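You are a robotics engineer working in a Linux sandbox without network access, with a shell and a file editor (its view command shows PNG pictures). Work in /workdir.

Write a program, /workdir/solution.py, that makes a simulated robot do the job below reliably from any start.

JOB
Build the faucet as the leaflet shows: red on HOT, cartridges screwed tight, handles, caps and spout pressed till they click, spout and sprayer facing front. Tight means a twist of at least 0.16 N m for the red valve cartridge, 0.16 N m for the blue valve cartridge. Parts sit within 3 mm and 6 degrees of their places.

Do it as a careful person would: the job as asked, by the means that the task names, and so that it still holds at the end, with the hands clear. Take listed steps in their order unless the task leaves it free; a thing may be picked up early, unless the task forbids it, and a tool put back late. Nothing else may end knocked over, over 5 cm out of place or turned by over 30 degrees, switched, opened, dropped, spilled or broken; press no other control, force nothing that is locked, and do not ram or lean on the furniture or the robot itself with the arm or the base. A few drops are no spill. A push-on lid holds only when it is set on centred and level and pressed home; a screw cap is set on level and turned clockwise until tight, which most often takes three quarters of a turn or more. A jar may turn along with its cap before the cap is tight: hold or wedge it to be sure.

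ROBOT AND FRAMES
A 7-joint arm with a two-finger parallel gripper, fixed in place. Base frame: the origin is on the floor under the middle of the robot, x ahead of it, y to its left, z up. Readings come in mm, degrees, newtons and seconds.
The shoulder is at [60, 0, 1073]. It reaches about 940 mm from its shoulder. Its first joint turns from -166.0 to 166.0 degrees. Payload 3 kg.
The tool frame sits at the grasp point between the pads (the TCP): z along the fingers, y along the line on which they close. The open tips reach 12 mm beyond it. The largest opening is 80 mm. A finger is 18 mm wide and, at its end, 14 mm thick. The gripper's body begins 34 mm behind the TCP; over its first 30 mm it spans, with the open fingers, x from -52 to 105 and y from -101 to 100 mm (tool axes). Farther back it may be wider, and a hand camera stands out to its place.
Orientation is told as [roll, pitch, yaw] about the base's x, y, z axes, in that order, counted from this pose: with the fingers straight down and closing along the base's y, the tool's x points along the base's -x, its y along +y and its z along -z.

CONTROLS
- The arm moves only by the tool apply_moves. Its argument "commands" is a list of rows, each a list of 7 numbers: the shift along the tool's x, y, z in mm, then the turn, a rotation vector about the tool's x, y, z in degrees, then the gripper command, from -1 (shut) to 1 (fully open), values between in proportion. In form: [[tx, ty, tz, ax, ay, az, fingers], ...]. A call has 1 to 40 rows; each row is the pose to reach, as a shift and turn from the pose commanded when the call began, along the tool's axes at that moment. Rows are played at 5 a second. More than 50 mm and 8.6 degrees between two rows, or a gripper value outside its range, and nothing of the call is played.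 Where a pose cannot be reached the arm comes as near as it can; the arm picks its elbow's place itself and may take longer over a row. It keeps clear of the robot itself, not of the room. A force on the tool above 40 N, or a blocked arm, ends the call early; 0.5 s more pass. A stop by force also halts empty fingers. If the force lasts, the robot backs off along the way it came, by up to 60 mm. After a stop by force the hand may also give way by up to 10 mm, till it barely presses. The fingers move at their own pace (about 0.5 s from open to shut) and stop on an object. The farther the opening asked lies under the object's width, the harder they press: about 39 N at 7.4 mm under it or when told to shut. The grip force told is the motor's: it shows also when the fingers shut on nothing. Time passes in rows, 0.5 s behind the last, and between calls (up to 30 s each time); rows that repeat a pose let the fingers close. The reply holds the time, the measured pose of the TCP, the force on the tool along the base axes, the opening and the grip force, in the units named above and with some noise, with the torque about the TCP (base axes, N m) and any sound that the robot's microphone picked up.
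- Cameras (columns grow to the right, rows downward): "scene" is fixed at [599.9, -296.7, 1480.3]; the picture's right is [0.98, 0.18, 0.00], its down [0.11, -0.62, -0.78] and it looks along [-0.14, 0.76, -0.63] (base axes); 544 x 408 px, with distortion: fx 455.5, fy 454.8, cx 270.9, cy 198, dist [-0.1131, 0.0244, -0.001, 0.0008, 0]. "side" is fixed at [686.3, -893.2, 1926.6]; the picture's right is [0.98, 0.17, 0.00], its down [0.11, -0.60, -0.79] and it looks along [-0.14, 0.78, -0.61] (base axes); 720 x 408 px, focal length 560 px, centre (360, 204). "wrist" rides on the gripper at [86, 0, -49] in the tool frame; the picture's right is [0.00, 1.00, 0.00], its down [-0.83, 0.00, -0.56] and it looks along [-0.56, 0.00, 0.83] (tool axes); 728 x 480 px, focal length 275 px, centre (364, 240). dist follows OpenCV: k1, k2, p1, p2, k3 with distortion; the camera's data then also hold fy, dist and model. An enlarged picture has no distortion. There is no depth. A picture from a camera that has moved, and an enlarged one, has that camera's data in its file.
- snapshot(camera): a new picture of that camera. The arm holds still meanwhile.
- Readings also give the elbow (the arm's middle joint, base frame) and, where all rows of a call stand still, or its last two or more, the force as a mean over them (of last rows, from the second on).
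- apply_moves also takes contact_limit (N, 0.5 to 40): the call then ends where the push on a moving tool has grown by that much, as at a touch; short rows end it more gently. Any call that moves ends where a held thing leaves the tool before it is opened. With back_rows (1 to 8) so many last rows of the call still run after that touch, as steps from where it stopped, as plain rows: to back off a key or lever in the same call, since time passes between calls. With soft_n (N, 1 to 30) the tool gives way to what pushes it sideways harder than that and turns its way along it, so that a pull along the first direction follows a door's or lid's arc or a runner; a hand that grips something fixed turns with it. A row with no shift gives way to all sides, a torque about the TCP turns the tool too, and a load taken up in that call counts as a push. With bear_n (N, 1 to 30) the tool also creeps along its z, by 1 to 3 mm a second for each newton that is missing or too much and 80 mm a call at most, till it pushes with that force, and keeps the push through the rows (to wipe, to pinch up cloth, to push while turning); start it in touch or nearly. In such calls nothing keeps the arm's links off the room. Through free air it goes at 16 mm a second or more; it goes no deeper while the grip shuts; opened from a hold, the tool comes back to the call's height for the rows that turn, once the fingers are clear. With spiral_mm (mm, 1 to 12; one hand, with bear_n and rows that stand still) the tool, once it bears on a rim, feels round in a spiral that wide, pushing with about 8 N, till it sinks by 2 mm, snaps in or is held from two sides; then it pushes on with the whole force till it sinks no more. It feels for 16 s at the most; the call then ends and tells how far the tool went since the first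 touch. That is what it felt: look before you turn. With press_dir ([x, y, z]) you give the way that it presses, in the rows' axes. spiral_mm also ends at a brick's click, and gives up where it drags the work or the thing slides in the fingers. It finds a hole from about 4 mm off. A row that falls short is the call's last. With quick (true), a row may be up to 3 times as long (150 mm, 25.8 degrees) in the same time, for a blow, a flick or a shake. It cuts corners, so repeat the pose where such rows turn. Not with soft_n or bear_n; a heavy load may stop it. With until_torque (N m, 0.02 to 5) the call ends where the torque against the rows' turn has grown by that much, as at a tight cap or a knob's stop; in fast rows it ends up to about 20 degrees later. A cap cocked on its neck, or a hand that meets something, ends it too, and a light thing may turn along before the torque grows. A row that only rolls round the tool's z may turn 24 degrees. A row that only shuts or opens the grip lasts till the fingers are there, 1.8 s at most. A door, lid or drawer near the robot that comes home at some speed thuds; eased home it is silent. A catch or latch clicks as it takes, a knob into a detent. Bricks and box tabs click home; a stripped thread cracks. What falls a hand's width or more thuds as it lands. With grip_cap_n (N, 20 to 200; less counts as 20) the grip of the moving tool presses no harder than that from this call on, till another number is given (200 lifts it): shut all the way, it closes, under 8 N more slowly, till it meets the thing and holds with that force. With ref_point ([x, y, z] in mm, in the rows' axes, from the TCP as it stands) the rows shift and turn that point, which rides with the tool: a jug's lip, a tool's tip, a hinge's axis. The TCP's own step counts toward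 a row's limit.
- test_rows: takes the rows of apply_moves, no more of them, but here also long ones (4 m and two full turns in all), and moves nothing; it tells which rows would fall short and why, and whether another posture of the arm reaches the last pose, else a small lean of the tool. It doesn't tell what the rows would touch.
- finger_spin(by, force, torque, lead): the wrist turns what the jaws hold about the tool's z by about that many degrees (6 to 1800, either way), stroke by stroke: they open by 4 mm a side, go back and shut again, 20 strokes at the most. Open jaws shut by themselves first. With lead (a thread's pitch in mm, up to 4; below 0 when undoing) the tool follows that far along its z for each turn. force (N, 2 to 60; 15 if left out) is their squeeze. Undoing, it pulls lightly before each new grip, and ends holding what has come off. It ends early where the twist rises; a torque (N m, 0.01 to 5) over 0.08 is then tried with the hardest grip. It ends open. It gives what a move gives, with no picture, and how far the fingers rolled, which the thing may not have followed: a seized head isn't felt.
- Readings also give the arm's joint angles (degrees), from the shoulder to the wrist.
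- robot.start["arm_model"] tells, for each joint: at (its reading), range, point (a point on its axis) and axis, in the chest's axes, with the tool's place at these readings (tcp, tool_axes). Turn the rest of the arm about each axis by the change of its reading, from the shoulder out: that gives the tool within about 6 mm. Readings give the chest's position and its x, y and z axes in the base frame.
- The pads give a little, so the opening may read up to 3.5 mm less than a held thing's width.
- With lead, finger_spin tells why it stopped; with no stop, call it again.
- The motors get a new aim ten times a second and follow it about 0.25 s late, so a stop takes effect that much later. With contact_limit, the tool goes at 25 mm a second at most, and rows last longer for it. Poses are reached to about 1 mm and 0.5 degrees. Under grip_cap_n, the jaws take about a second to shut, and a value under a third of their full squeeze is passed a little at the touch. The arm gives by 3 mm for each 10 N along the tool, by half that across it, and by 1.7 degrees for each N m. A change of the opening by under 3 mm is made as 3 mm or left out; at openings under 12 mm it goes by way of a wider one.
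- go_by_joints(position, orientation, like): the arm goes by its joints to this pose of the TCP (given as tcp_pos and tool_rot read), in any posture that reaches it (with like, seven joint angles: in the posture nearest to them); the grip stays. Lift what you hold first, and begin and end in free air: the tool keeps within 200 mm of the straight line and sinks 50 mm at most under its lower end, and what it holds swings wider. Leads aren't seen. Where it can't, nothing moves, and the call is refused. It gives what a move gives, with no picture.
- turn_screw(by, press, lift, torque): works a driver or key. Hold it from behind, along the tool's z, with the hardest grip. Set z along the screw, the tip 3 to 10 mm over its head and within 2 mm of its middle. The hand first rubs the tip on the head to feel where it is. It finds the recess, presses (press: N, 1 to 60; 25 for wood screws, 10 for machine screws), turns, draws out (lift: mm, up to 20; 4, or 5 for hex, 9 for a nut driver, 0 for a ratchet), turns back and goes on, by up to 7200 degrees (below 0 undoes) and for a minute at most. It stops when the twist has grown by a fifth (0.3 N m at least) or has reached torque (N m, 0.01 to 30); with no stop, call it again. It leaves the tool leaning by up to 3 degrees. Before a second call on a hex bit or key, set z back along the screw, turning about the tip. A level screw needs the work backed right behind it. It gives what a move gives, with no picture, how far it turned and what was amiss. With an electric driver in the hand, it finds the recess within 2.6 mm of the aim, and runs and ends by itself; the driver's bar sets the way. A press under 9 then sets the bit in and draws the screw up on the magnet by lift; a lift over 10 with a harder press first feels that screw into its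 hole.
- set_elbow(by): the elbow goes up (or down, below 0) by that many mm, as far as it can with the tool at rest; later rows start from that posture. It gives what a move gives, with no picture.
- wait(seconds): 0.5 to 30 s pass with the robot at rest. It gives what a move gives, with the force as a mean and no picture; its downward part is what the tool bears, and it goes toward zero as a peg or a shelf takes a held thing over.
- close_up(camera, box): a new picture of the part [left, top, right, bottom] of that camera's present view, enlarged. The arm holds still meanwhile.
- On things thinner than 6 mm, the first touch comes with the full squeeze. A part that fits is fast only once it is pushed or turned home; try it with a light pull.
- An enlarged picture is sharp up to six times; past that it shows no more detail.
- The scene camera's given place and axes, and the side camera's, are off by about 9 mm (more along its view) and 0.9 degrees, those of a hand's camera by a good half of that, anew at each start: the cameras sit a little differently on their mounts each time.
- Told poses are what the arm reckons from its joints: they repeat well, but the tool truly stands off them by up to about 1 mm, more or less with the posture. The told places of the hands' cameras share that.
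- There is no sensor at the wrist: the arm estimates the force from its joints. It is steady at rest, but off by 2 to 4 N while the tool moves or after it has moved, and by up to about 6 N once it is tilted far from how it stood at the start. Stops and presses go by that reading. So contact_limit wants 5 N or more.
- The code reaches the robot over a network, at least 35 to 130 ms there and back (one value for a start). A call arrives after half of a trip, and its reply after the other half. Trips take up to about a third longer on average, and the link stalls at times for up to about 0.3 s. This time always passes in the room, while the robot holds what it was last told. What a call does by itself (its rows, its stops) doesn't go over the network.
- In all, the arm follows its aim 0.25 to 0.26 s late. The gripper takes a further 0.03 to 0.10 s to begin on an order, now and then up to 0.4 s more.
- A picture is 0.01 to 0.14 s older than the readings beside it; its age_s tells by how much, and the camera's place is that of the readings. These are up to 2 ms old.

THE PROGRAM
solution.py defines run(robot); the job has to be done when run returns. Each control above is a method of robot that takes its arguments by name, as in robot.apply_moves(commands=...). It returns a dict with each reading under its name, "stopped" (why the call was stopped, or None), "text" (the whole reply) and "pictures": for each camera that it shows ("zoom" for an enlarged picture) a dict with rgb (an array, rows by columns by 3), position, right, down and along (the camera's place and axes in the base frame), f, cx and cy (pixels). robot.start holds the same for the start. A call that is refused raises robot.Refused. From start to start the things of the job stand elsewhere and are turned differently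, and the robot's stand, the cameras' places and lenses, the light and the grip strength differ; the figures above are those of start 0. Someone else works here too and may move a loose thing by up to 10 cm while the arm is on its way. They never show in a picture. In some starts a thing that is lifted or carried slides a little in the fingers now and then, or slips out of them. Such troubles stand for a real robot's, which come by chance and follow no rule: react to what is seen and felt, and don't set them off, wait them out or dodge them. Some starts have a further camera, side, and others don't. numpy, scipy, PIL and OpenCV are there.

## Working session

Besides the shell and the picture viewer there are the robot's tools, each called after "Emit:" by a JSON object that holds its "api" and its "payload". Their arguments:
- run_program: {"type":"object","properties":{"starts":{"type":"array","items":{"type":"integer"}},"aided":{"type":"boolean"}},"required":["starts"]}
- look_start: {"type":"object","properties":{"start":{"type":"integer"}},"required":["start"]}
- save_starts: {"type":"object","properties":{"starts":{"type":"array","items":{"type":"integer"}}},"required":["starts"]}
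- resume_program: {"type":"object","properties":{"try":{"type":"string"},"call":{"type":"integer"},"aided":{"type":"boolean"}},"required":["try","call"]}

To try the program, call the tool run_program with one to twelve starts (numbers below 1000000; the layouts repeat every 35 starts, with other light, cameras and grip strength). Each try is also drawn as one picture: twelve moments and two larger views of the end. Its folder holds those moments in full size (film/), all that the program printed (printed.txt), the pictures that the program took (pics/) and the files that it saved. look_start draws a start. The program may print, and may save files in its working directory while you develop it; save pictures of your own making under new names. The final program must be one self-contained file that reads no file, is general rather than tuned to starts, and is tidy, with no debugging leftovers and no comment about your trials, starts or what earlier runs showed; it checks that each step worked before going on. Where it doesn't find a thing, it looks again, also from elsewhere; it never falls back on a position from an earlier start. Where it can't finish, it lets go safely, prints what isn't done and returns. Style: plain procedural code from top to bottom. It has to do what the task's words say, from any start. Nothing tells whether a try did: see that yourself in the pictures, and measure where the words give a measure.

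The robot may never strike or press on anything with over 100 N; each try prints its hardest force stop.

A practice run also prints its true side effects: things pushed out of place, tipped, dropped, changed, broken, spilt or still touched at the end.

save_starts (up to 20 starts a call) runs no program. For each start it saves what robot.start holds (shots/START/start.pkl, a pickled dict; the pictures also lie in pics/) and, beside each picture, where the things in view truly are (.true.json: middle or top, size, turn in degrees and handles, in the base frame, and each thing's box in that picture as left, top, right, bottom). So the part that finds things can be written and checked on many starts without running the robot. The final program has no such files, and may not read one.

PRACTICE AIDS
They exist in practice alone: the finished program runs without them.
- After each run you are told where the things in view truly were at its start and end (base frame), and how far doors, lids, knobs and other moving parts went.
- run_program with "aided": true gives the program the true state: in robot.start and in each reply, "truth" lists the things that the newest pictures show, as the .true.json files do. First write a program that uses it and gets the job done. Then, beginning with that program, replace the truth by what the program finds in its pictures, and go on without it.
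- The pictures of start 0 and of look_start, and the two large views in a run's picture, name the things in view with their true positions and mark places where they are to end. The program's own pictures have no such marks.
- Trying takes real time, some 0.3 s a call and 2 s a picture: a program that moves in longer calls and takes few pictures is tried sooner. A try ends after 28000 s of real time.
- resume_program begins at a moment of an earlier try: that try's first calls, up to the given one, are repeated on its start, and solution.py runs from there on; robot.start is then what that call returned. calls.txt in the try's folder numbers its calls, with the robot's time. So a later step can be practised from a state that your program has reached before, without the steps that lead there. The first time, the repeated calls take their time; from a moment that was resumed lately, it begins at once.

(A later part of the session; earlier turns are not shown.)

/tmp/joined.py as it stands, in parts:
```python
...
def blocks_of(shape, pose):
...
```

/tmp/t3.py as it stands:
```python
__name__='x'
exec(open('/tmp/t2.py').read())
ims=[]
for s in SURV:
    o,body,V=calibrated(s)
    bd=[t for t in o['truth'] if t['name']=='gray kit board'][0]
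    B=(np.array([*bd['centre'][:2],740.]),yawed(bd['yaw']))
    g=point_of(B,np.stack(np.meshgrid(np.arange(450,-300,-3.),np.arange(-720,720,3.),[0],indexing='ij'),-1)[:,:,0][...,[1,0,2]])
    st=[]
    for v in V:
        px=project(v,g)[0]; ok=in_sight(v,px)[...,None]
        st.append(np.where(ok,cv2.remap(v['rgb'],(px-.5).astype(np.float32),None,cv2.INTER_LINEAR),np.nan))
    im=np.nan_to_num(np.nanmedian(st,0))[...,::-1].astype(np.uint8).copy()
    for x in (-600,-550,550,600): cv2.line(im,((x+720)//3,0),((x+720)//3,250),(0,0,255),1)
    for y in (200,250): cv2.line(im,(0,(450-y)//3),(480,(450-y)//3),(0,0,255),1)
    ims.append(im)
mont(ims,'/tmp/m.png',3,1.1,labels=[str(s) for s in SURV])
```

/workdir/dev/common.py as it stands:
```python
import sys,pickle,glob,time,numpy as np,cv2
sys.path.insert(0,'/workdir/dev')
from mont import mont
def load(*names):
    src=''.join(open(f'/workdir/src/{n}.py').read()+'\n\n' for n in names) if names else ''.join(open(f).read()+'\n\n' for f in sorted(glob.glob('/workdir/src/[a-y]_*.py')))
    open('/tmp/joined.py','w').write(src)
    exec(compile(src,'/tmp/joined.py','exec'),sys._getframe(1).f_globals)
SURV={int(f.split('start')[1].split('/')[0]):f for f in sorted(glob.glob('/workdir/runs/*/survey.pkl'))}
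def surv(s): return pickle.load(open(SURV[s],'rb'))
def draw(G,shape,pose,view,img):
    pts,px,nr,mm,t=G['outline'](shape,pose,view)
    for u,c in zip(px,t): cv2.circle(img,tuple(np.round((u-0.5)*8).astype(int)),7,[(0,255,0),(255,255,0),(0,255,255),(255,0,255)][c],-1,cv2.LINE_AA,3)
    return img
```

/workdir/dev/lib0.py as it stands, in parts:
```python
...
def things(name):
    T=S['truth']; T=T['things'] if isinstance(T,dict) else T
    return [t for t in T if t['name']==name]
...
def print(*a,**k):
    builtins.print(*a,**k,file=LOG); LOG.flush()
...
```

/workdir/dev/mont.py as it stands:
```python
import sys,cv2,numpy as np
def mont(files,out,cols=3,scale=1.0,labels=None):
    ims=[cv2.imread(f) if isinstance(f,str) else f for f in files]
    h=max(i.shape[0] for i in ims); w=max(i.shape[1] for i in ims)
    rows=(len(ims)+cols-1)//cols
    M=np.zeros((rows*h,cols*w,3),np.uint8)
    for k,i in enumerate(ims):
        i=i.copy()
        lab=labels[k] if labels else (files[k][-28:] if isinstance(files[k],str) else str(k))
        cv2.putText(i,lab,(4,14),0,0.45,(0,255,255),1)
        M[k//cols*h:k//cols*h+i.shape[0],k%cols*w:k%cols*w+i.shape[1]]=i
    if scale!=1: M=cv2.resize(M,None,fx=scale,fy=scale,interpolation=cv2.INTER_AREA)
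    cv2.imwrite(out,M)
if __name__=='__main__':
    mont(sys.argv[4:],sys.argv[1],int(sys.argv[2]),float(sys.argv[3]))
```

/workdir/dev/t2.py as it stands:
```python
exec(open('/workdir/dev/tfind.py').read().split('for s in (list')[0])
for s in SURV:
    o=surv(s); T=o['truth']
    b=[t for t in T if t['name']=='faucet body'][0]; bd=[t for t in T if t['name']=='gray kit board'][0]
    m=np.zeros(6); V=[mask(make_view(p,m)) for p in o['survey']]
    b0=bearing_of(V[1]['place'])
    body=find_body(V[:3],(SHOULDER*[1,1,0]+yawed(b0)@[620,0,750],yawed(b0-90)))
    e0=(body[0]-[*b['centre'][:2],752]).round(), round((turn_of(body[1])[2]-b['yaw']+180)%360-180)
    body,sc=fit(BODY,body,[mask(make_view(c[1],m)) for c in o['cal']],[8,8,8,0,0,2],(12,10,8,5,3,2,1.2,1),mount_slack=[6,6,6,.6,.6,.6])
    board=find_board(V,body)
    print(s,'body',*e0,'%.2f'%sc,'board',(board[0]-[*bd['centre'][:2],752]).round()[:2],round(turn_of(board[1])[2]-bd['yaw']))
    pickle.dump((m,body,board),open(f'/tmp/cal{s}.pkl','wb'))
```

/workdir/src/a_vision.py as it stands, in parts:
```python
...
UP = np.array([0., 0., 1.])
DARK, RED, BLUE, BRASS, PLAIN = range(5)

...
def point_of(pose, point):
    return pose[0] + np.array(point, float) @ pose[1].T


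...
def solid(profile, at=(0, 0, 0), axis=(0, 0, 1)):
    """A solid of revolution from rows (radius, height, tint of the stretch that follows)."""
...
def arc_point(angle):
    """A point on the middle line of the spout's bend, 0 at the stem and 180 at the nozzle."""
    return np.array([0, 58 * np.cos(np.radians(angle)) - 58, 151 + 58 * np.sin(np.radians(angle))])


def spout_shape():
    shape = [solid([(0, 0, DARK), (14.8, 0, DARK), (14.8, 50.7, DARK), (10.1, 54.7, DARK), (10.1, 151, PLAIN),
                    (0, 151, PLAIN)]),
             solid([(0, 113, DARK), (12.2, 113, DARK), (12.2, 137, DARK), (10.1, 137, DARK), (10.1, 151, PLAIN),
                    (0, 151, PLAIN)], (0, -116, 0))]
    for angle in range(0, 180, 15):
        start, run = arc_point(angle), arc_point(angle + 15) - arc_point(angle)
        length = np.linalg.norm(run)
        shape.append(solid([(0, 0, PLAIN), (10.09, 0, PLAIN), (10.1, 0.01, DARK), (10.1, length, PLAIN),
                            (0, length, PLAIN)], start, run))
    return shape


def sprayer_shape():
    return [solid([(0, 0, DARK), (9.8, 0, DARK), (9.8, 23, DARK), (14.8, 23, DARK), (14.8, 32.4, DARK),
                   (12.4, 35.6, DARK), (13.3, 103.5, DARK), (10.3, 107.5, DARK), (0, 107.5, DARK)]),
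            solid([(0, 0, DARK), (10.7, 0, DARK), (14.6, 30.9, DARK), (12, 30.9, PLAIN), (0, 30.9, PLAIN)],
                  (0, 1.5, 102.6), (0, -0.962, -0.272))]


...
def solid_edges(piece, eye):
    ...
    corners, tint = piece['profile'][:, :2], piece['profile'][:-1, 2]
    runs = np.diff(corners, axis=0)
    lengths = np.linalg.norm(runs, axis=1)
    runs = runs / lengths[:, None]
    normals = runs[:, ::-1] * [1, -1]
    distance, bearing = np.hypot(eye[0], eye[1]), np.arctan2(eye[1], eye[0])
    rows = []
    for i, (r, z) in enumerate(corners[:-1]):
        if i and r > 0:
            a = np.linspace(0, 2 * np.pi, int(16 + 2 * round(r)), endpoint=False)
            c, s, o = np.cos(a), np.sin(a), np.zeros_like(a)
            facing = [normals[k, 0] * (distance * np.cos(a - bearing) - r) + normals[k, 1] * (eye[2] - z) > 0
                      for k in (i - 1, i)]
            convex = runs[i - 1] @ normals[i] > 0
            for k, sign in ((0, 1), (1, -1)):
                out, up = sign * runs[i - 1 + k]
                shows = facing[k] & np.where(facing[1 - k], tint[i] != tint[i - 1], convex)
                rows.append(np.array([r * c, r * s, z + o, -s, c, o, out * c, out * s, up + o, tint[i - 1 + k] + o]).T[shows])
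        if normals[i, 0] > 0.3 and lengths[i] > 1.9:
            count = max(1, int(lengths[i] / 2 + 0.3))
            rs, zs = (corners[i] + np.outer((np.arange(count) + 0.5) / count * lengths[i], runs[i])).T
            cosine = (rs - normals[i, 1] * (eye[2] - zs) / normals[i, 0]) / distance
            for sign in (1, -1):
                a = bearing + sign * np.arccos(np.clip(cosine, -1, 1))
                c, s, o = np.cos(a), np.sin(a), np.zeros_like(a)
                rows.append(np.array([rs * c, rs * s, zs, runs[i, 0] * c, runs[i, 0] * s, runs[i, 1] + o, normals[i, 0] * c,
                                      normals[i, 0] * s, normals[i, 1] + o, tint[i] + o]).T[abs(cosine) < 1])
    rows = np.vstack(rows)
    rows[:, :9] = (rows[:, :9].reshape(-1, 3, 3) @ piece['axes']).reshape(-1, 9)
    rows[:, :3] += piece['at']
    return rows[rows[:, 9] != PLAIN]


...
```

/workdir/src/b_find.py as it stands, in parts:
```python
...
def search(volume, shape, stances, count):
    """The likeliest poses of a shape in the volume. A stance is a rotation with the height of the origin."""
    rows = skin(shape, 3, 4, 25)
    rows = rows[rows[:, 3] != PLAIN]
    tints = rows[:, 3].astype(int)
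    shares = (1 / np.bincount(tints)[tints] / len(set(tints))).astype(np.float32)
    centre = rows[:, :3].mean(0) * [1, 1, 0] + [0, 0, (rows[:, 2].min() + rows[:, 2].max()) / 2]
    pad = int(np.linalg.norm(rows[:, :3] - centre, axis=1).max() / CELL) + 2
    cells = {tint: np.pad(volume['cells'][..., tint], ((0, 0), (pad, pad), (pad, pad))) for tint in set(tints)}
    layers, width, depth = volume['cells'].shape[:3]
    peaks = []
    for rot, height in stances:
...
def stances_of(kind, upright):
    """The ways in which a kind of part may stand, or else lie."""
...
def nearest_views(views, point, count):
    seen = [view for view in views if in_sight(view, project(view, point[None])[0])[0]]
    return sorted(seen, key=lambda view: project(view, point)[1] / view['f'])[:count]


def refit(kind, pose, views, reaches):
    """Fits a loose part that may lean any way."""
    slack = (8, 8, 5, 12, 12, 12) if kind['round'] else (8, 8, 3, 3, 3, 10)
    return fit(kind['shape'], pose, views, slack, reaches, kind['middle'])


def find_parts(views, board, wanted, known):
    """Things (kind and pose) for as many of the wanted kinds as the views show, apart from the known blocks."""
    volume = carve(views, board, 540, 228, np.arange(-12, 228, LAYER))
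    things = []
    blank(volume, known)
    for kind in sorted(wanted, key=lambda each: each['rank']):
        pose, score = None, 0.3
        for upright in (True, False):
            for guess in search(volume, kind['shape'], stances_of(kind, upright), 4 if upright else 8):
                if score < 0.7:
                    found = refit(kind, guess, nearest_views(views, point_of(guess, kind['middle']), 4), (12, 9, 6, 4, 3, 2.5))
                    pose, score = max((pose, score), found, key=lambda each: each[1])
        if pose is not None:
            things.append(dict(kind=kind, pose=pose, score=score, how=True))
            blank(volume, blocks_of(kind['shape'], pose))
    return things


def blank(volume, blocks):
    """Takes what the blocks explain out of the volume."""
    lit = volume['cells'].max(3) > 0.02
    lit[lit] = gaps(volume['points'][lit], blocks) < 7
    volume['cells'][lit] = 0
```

View /tmp/m.png

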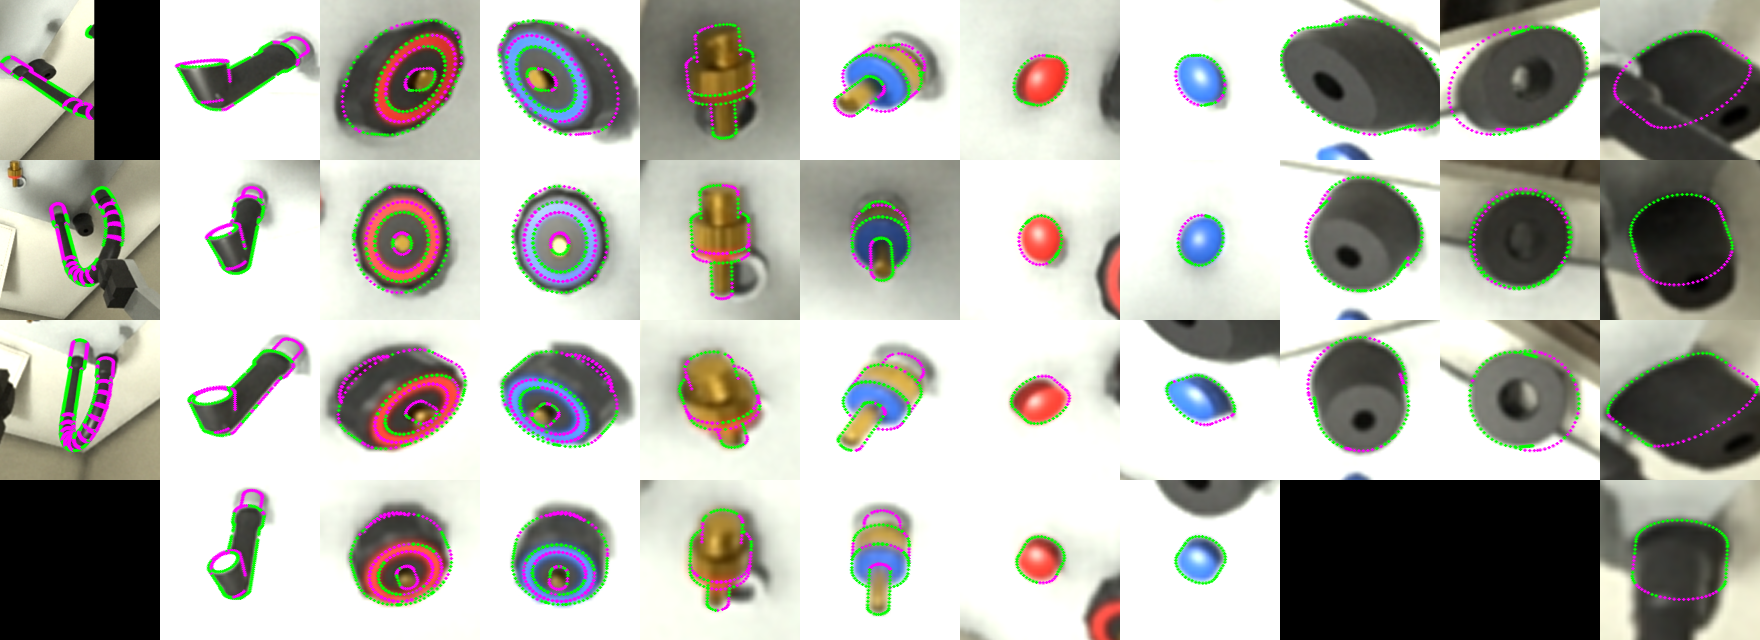

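```bash
cd /workdir; python3 - <<'EOF'
p='src/a_vision.py'; s=open(p).read()
s=s.replace("DARK, RED, BLUE, BRASS, PLAIN = range(5)","DARK, RED, BLUE, BRASS, PLAIN, SEAM = range(6)")
old=s[s.index("def spout_shape():"):s.index("def sprayer_shape():")]
new='''def spout_shape():
    shape = [solid([(0, 0, DARK), (14.8, 0, DARK), (14.8, 50.7, DARK), (10.1, 54.7, DARK), (10.1, 151, SEAM), (0, 151, SEAM)]),
             solid([(0, 113, DARK), (12.2, 113, DARK), (12.2, 137, DARK), (10.1, 137, DARK), (10.1, 151, SEAM),
                    (0, 151, SEAM)], (0, -116, 0))]
    for angle in range(0, 180, 15):
        run = arc_point(angle + 15) - arc_point(angle)
        length = np.linalg.norm(run)
        shape.append(solid([(0, 0, SEAM), (10.1, 0, DARK), (10.1, length, SEAM), (0, length, SEAM)], arc_point(angle), run))
    return shape


'''
s=s.replace(old,new)
s=s.replace("        if i and r > 0:\n","        if i and r > 0 and SEAM not in tint[i - 1:i + 1]:\n")
s=s.replace("""                shows = facing[k] & np.where(facing[1 - k], tint[i] != tint[i - 1], convex)""",
"""                own, other = tint[i - 1 + k], tint[i - k]
                shows = facing[k] & np.where(facing[1 - k], own != other and (own != DARK or other == PLAIN), convex)""")
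s=s.replace("up + o, tint[i - 1 + k] + o]","up + o, own + o]")
s=s.replace("return rows[rows[:, 9] != PLAIN]","return rows[rows[:, 9] < PLAIN]")
s=s.replace("rank=3","rank=2").replace("rank=6","rank=5").replace("rank=4","rank=3").replace("rank=5","rank=4")
open(p,'w').write(s)
p='src/b_find.py'; s=open(p).read()
s=s.replace("rows[rows[:, 3] != PLAIN]","rows[rows[:, 3] < PLAIN]")
old=s[s.index("    things = []\n    blank(volume, known)"):s.index("def blank(")]
new='''    things, missing = [], [kind['name'] for kind in wanted]
    blank(volume, known)
    for rank in range(5):
        found = [dict(kind=kind, pose=pose, score=score)
                 for kind in {kind['name']: kind for kind in wanted if kind['rank'] == rank}.values()
                 for pose, score in likely_poses(kind, volume, views, missing.count(kind['name']))]
        for thing in sorted(found, key=lambda each: -each['score']):
            apart = all(np.linalg.norm(middle_of(thing) - middle_of(other)) > 22 for other in things)
            if apart and thing['kind']['name'] in missing:
                things.append(thing)
                missing.remove(thing['kind']['name'])
                blank(volume, blocks_of(thing['kind']['shape'], thing['pose']))
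    return things


'''
s=s.replace(old,new)
s=s.replace('''def find_parts(''','''def middle_of(thing):
    return point_of(thing['pose'], thing['kind']['middle'])


def likely_poses(kind, volume, views, count):
    """Fitted poses of a kind with their scores; the search ends once so many clear ones are found."""
    found, clear = [], []
    for upright in (True, False):
        if len(clear) < count:
            for guess in search(volume, kind['shape'], stances_of(kind, upright), 4 if upright else 10):
                middle = point_of(guess, kind['middle'])
                if len(clear) < count and all(np.linalg.norm(middle - other) > 22 for other in clear):
                    pose, score = refit(kind, guess, nearest_views(views, middle, 4), (12, 9, 6, 4, 3, 2.5))
                    found += [(pose, score)] * (score > 0.3)
                    clear += [point_of(pose, kind['middle'])] * (score > 0.72)
    return found


def find_parts(''')
s=s.replace("* (score > 0.3)","* bool(score > 0.3)").replace("* (score > 0.72)","* bool(score > 0.72)")
open(p,'w').write(s)
EOF
timeout 570 python3 dev/t3.py
```

```text
0 n11 t5 0.79 0.62 0.75 0.66 0.62 0.59 0.98 0.95 0.95 0.84 0.78
10 n11 t5 0.77 0.78 0.62 0.60 0.59 0.58 0.93 0.89 0.91 0.86 0.81
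     spout collar e2.1 tilt 22-8 yaw+0 s0.86
6 n11 t9 0.61 0.55 0.63 0.52 0.51 0.48 0.78 0.77 0.84 0.76 0.61
     spout collar e3.9 tilt 25+1 yaw+0 s0.84
12 n11 t6 0.79 0.53 0.66 0.58 0.57 0.51 0.86 0.84 0.85 0.72 0.66
13 n11 t6 0.81 0.56 0.77 0.67 0.62 0.61 1.00 0.97 0.99 0.88 0.72
19 n11 t6 0.78 0.58 0.68 0.68 0.59 0.57 0.97 0.97 0.95 0.83 0.71
2 n11 t5 0.82 0.58 0.72 0.63 0.63 0.58 1.00 0.96 0.93 0.87 0.86
20 n11 t10 0.57 0.41 0.53 0.51 0.45 0.42 0.79 0.78 0.70 0.64 0.53
     sprayer e3.7 tilt 0+5 yaw-4 s0.41
     blue cartridge e2.9 tilt 0+10 yaw+0 s0.53
     red cap e0.9 tilt 0+9 yaw+0 s0.78
     spout collar e3.4 tilt 32-29 yaw+0 s0.70
     valve cover e3.8 tilt 17-2 yaw+0 s0.53
22 n11 t6 0.76 0.63 0.51 0.50 0.49 0.48 0.84 0.82 0.79 0.74 0.69
     red cap e1.5 tilt 0+7 yaw+0 s0.82
     spout collar e1.9 tilt 0+9 yaw+0 s0.79
     valve cover e6.2 tilt 23+2 yaw+0 s0.69
26 n11 t10 0.72 0.56 0.57 0.53 0.48 0.48 0.74 0.67 0.78 0.76 0.66
     red cap e3.1 tilt 0+6 yaw+0 s0.67
3 n11 t6 0.76 0.57 0.67 0.63 0.62 0.53 0.99 0.90 0.86 0.85 0.68
     blue handle e1.8 tilt 0+172 yaw+0 s0.53
     spout collar e3.2 tilt 32-16 yaw+0 s0.68
32 n11 t6 0.78 0.52 0.59 0.54 0.51 0.45 0.86 0.83 0.78 0.66 0.50
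     spout e3.3 tilt 3-2 yaw+0 s0.78
     red handle e0.3 tilt 0+167 yaw+0 s0.51
     spout collar e2.7 tilt 27-15 yaw+0 s0.66
     valve cover e5.3 tilt 90-67 yaw+0 s0.50
34 n11 t6 0.79 0.56 0.73 0.62 0.54 0.53 0.92 0.92 0.73 0.65 0.58
     spout collar e3.8 tilt 31-16 yaw+0 s0.58
7 n11 t5 0.80 0.53 0.57 0.53 0.51 0.50 0.90 0.83 0.80 0.76 0.74
     red cap e0.7 tilt 0+7 yaw+0 s0.83
8 n11 t6 0.76 0.59 0.60 0.58 0.53 0.53 0.89 0.85 0.80 0.79 0.72
     red cap e2.7 tilt 0+11 yaw+0 s0.89
     valve cover e3.2 tilt 25-1 yaw+0 s0.72
```

```bash
cd /workdir; cat dev/reach.py | head -40; cat dev/lib0.py; python3 -c "
import sys; sys.path.insert(0,'dev')
from common import *
for t in surv(6)['truth']: print(t)" | cut -c1-260
```

```text
import json,glob,numpy as np
LAY={}
for s in range(35):
    T={}
    for f in glob.glob(f'/workdir/shots/{s}/pics/*.true.json'):
        for t in json.load(open(f))['things']: T[(t['name'],tuple(t['centre']))]=t
    LAY[s]=list(T.values())
def Rz(a): a=np.radians(a); return np.array([[np.cos(a),-np.sin(a)],[np.sin(a),np.cos(a)]])
if __name__=='__main__':
  for s,T in LAY.items():
    g=lambda n:[t for t in T if t['name']==n]
    r=lambda p:np.hypot(p[0]-60,p[1]); be=lambda p:np.degrees(np.arctan2(p[1],p[0]-60))
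    w=lambda a:(a+180)%360-180
    b=g('faucet body')[0]; P=[b['centre'][:2]+Rz(b['yaw'])@[x,0] for x in(-135,-35,65,140)]
    sp=g('gooseneck spout')[0]; st=sp['centre'][:2]+Rz(sp['yaw'])@[0,62]
    y=g('side sprayer')[0]
    print(s,'hot/post/cold/holder',[int(r(p)) for p in P],'back-vs-radial post %4d holder %4d'%(w(b['yaw']+90-be(P[1])),w(b['yaw']+90-be(P[3]))),'| stem r %d ang %d'%(r(st),w(sp['yaw']+90-be(st))),'| sprayer r %d ang %d'%(r(y['centre']),w(y['yaw']+90-be(y['centre']))),'| carts',[(int(r(t['centre'])),t['tilt']) for t in g('red valve cartridge')+g('blue valve cartridge')],'cov',[(int(r(t['centre'])),t['tilt']) for t in g('valve cover')+g('spout collar')])
import numpy as np, cv2, time, pickle
from scipy.spatial.transform import Rotation as Rot
R0=np.diag([-1.,1.,-1.])
S={}
def rz(a): return Rot.from_euler('z',a,degrees=True).as_matrix()
def ry(a): return Rot.from_euler('y',a,degrees=True).as_matrix()
def rx(a): return Rot.from_euler('x',a,degrees=True).as_matrix()
def note(r):
    if 'tcp_pos' in r:
        S['p']=np.array(r['tcp_pos'],float); S['R']=Rot.from_euler('xyz',r['tool_rot'],degrees=True).as_matrix()@R0
        S['r']=r
    if 'truth' in r: S['truth']=r['truth']
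    return r
def init(robot):
    S['robot']=robot; note(robot.start); S['g']=min(1,robot.start['grip_width']/40-1)
def down(yaw,tilt=0): return rz(yaw)@R0@ry(tilt)
def rows_to(p,R,g,step=40,astep=8):
    d=S['R'].T@(np.array(p)-S['p']); rv=Rot.from_matrix(S['R'].T@R).as_rotvec(degrees=True)
    n=int(max(1,np.ceil(np.linalg.norm(d)/step),np.ceil(np.linalg.norm(rv)/astep)))
    return [[*(d*k/n),*(rv*k/n),g] for k in range(1,n+1)]
def move(p=None,R=None,w=None,step=40,astep=8,hold=0,**kw):
    if w is not None: S['g']=w/40-1
    p=S['p'] if p is None else p; R=S['R'] if R is None else R
    rows=rows_to(p,R,S['g'],step,astep); rows+= [rows[-1]]*hold
    r=note(S['robot'].apply_moves(commands=[[float(x) for x in q] for q in rows[:40]],**kw))
    return r
def show(r,tag=''):
    print(tag,'|',r['text'].replace('\n','; ').split('joint angles')[0], '| stopped:',r['stopped'], '| extra:', [l for l in r['text'].split('\n') if l.split(':')[0] not in ('clock','tcp_pos','tool_rot','contact_force','torque','grip_width','finger_force','elbow','chest position','chest axes')])
def things(name):
    T=S['truth']; T=T['things'] if isinstance(T,dict) else T
    return [t for t in T if t['name']==name]
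def proj(pic,P):
    d=np.array(P)-pic['position']; z=d@pic['along']
    return np.array([pic['cx']+pic['f']*(d@pic['right'])/z,pic['cy']+pic['f']*(d@pic['down'])/z])
CAMP=np.array([86,0,-49.]); CAMA=np.array([-.56,0,.83]); CAMA/=np.linalg.norm(CAMA)
def wristcam():
    R=S['R']; return dict(position=S['p']+R@CAMP,right=R@[0,1,0],down=R@[-.83,0,-.56],along=R@CAMA,f=275,cx=364,cy=240)
def zoom_at(P,size):
    c=wristcam(); u=proj(c,P); h=size/2*275/((np.array(P)-c['position'])@c['along']); w=h*728/480
    return note(S['robot'].close_up(camera='wrist',box=[int(max(0,u[0]-w)),int(max(0,u[1]-h)),int(min(728,u[0]+w)),int(min(480,u[1]+h))]))
import builtins
LOG=open('log.txt','w')
def print(*a,**k):
    builtins.print(*a,**k,file=LOG); LOG.flush()
def show(r,tag=''):
    ex=[l for l in r['text'].split('\n') if l.split(':')[0] not in ('clock','tcp_pos','tool_rot','contact_force','torque','grip_width','finger_force','elbow','chest position','chest axes','joint angles','mean force',"joints allow a turn about the tool's z of")]
    print(tag,'t',r['clock'],'p',r['tcp_pos'],r['tool_rot'],'F',r['contact_force'],'T',r['torque'],'w',r['grip_width'],r['finger_force'],'j7',r['joint angles'][6],'|',r['stopped'],ex)
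D=[]
def tr(name=None):
    r=note(S['robot'].snapshot(camera='scene'))
    for t in r['truth']:
        if name and name in t['name']: print('   TRUE',t['name'],t['centre'],t['yaw'],t['tilt'],t['foot_top_z'],{k:v for k,v in t.items() if k not in('name','centre','yaw','tilt','foot_top_z','size','box')})
    return r
def keep(tag,P,size):
    D.append(dict(tag=tag,pic=zoom_at(P,size)['pictures']['zoom'],p=S['p'],R=S['R'],w=S['r']['grip_width'])); pickle.dump(D,open('D.pkl','wb'))
def travel(p,R,z=1000):
    move([*S['p'][:2],max(z,S['p'][2])]); move([p[0],p[1],max(z,p[2])],R); move(p,R,hold=1); return move(p,R)
def grip(w):
    S['g']=w/40-1
    return note(S['robot'].apply_moves(commands=[[0,0,0,0,0,0,S['g']]]*2))
def bear(n,rows=10,**kw):
    return note(S['robot'].apply_moves(commands=[[0,0,0,0,0,0,S['g']]]*rows,bear_n=n,**kw))
BODY=np.array([549.4,473.45,752]); BY=-46.18
def bp(x,z): return BODY+rz(BY)@[x,0,z]
{'name': 'faucet body', 'centre': [531.0, 484.0, 792.0], 'size': [350.0, 110.0, 80.0], 'yaw': -45.0, 'tilt': 0, 'foot_top_z': [752.0, 832.0]}
{'name': 'valve cover', 'centre': [297.0, 843.0, 770.0], 'size': [44.0, 42.0, 36.0], 'yaw': 98.0, 'tilt': 0, 'foot_top_z': [752.0, 788.0]}
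{'name': 'valve cover', 'centre': [477.0, 280.0, 770.0], 'size': [44.0, 42.0, 36.0], 'yaw': -157.0, 'tilt': 0, 'foot_top_z': [752.0, 788.0]}
{'name': 'spout collar', 'centre': [247.0, 463.0, 757.0], 'size': [44.0, 44.0, 18.0], 'yaw': 84.0, 'tilt': 25, 'foot_top_z': [736.0, 778.0]}
{'name': 'side sprayer', 'centre': [808.0, 281.0, 808.0], 'size': [30.0, 46.0, 113.0], 'yaw': -45.0, 'tilt': 0, 'foot_top_z': [752.0, 865.0]}
{'name': 'red valve cartridge', 'centre': [387.0, 659.0, 767.0], 'size': [28.0, 28.0, 53.0], 'yaw': -112.0, 'tilt': 84, 'foot_top_z': [750.0, 784.0]}
{'name': 'red ringed handle', 'centre': [283.0, 555.0, 771.0], 'size': [44.0, 44.0, 39.0], 'yaw': -45.0, 'tilt': 0, 'foot_top_z': [752.0, 791.0]}
{'name': 'red index cap', 'centre': [321.0, 522.0, 759.0], 'size': [19.0, 19.0, 14.0], 'yaw': 142.0, 'tilt': 0, 'foot_top_z': [752.0, 766.0]}
{'name': 'blue valve cartridge', 'centre': [729.0, 343.0, 778.0], 'size': [28.0, 28.0, 53.0], 'yaw': -45.0, 'tilt': 0, 'foot_top_z': [752.0, 805.0]}
{'name': 'blue ringed handle', 'centre': [607.0, 251.0, 771.0], 'size': [44.0, 44.0, 39.0], 'yaw': 160.0, 'tilt': 0, 'foot_top_z': [752.0, 791.0]}
{'name': 'blue index cap', 'centre': [527.0, 311.0, 759.0], 'size': [19.0, 19.0, 14.0], 'yaw': -45.0, 'tilt': 0, 'foot_top_z': [752.0, 766.0]}
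{'name': 'gooseneck spout', 'centre': [296.0, 745.0, 860.0], 'size': [30.0, 144.0, 220.0], 'yaw': -45.0, 'tilt': 3, 'foot_top_z': [747.0, 973.0]}
{'name': 'gray kit board', 'centre': [502.0, 456.0, 763.0], 'size': [840.0, 330.0, 46.0], 'yaw': -45.0, 'tilt': 0, 'foot_top_z': [740.0, 786.0]}
{'name': 'faucet leaflet', 'centre': [673.0, 725.0, 873.0], 'size': [420.0, 193.0, 265.0], 'yaw': -45.0, 'tilt': 0, 'foot_top_z': [740.0, 1005.0]}
```

```bash
cd /workdir; grep -rh -i "rolled" runs/*/printed.txt runs/*/*.txt 2>/dev/null | cut -c1-520 | sort -u | head -12; ls runs | head -30
```

```text
spin t 116.1 p [593.9, 426.1, 815.7] [-0.7, -0.3, 44.9] F [0.5, 0.0, 1.4] T [-0.25, -0.08, -0.07] w 41.4 0.0 j7 0.0 | the twist at the wrist rose to the torque asked for ['fingers rolled: 314.0', 'strokes: 5', 'stopped: the twist at the wrist rose to the torque asked for']
spin t 128.2 p [594.1, 426.2, 815.7] [-0.3, -0.4, 43.3] F [-0.3, -0.6, 1.5] T [0.26, -0.06, -0.19] w 41.4 0.0 j7 1.0 | the twist at the wrist rose to the torque asked for ['fingers rolled: 2.0', 'strokes: 2', 'stopped: the twist at the wrist rose to the torque asked for']
spin t 222.7 p [454.7, 569.9, 815.6] [0.6, 0.4, -77.8] F [0.3, -0.4, 2.3] T [0.16, -0.06, 0.14] w 41.4 0.0 j7 118.8 | None ['fingers rolled: 880.0', 'strokes: 6']
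spin t 53.2 p [593.8, 425.7, 818.4] [-0.5, -0.5, 44.0] F [-0.4, 0.6, 0.7] T [0.07, -0.02, 0.16] w 41.4 0.1 j7 -2.4 | None ['fingers rolled: 360.0', 'strokes: 4']
spin t 81.2 p [593.9, 426.0, 817.0] [-0.8, -0.4, 43.7] F [0.9, -0.4, 1.0] T [0.07, -0.09, -0.07] w 41.4 0.0 j7 0.1 | None ['fingers rolled: 360.0', 'strokes: 4']
003_start0
004_start0
005_start0
006_start0
007_start0
008_start0
009_start0
010_start0
011_start0
012_start0
013_start0
014_start0
014_start10
014_start6
014_start7
015_start12
015_start13
015_start19
015_start2
015_start20
015_start22
015_start26
015_start3
015_start32
015_start34
015_start7
015_start8
```

```bash
cd /workdir; grep -l "rolled" runs/*/*.txt; grep -h -B3 -A2 "rolled" runs/*/log.txt runs/*/printed.txt | cut -c1-230 | head -40; grep -n "finger_spin" dev/e*.py | cut -c1-220; grep -h "finger_spin" runs/*/calls.txt | cut -c1-200
```

```text
runs/009_start0/log.txt
   TRUE blue valve cartridge [594.0, 426.0, 819.0] 29.0 0 [793.0, 846.0] {}
bear t 25.8 p [594.4, 426.7, 819.9] [-0.2, -0.1, 44.1] F [-2.1, -0.2, 6.6] T [-0.18, -0.02, 0.18] w 26.0 38.4 j7 -6.1 | None []
   TRUE blue valve cartridge [594.0, 426.0, 819.0] 29.0 0 [793.0, 846.0] {}
spin t 53.2 p [593.8, 425.7, 818.4] [-0.5, -0.5, 44.0] F [-0.4, 0.6, 0.7] T [0.07, -0.02, 0.16] w 41.4 0.1 j7 -2.4 | None ['fingers rolled: 360.0', 'strokes: 4']
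   TRUE blue valve cartridge [594.0, 426.0, 818.0] 29.0 0 [791.0, 844.0] {}
spin t 81.2 p [593.9, 426.0, 817.0] [-0.8, -0.4, 43.7] F [0.9, -0.4, 1.0] T [0.07, -0.09, -0.07] w 41.4 0.0 j7 0.1 | None ['fingers rolled: 360.0', 'strokes: 4']
   TRUE blue valve cartridge [594.0, 426.0, 816.0] 29.0 0 [790.0, 843.0] {}
spin t 116.1 p [593.9, 426.1, 815.7] [-0.7, -0.3, 44.9] F [0.5, 0.0, 1.4] T [-0.25, -0.08, -0.07] w 41.4 0.0 j7 0.0 | the twist at the wrist rose to the torque asked for ['fingers rolled: 314.0', 'strokes: 5', 'stopped: the twist 
   TRUE blue valve cartridge [594.0, 426.0, 815.0] 29.0 0 [788.0, 841.0] {}
spin t 128.2 p [594.1, 426.2, 815.7] [-0.3, -0.4, 43.3] F [-0.3, -0.6, 1.5] T [0.26, -0.06, -0.19] w 41.4 0.0 j7 1.0 | the twist at the wrist rose to the torque asked for ['fingers rolled: 2.0', 'strokes: 2', 'stopped: the twist a
   TRUE blue valve cartridge [594.0, 426.0, 815.0] 29.0 0 [788.0, 841.0] {}
above t 138.6 p [412.5, 674.2, 840.5] [0.1, -0.4, 118.7] F [-0.1, 1.1, 0.6] T [0.05, 0.01, -0.05] w 50.4 0.0 j7 -46.4 | None []
--
   TRUE red valve cartridge [456.0, 570.0, 819.0] 143.0 0 [792.0, 846.0] {}
turn t 162.1 p [454.8, 570.0, 820.2] [-0.7, 0.0, -97.5] F [-1.8, -1.2, 0.1] T [-0.14, 0.12, -0.05] w 26.0 38.5 j7 119.7 | None ['out of reach, approached as far as the arm can: row 6 (row 6: joint 7 at its end (1 is at the shoulde
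   TRUE red valve cartridge [455.0, 569.0, 819.0] 98.0 0 [792.0, 845.0] {}
spin t 222.7 p [454.7, 569.9, 815.6] [0.6, 0.4, -77.8] F [0.3, -0.4, 2.3] T [0.16, -0.06, 0.14] w 41.4 0.0 j7 118.8 | None ['fingers rolled: 880.0', 'strokes: 6']
   TRUE red valve cartridge [454.0, 569.0, 815.0] -62.0 0 [789.0, 842.0] {}
dev/e4.py:17:            show(note(robot.finger_spin(by=360,force=15,torque=0.25,lead=2)),'spin'); tr(n); keep(n+' spin',S['p']-[0,0,15],110)
dev/e4.py:21:          show(note(robot.finger_spin(by=1800,force=15,torque=0.25,lead=2)),'spin'); tr(n); keep(n+' spin',S['p']-[0,0,15],110)
21 53.2 s finger_spin
24 81.2 s finger_spin
27 116.1 s finger_spin
30 128.2 s finger_spin
61 222.7 s finger_spin
21 53.2 s finger_spin
24 81.2 s finger_spin
27 116.1 s finger_spin
30 128.2 s finger_spin
61 222.7 s finger_spin
```

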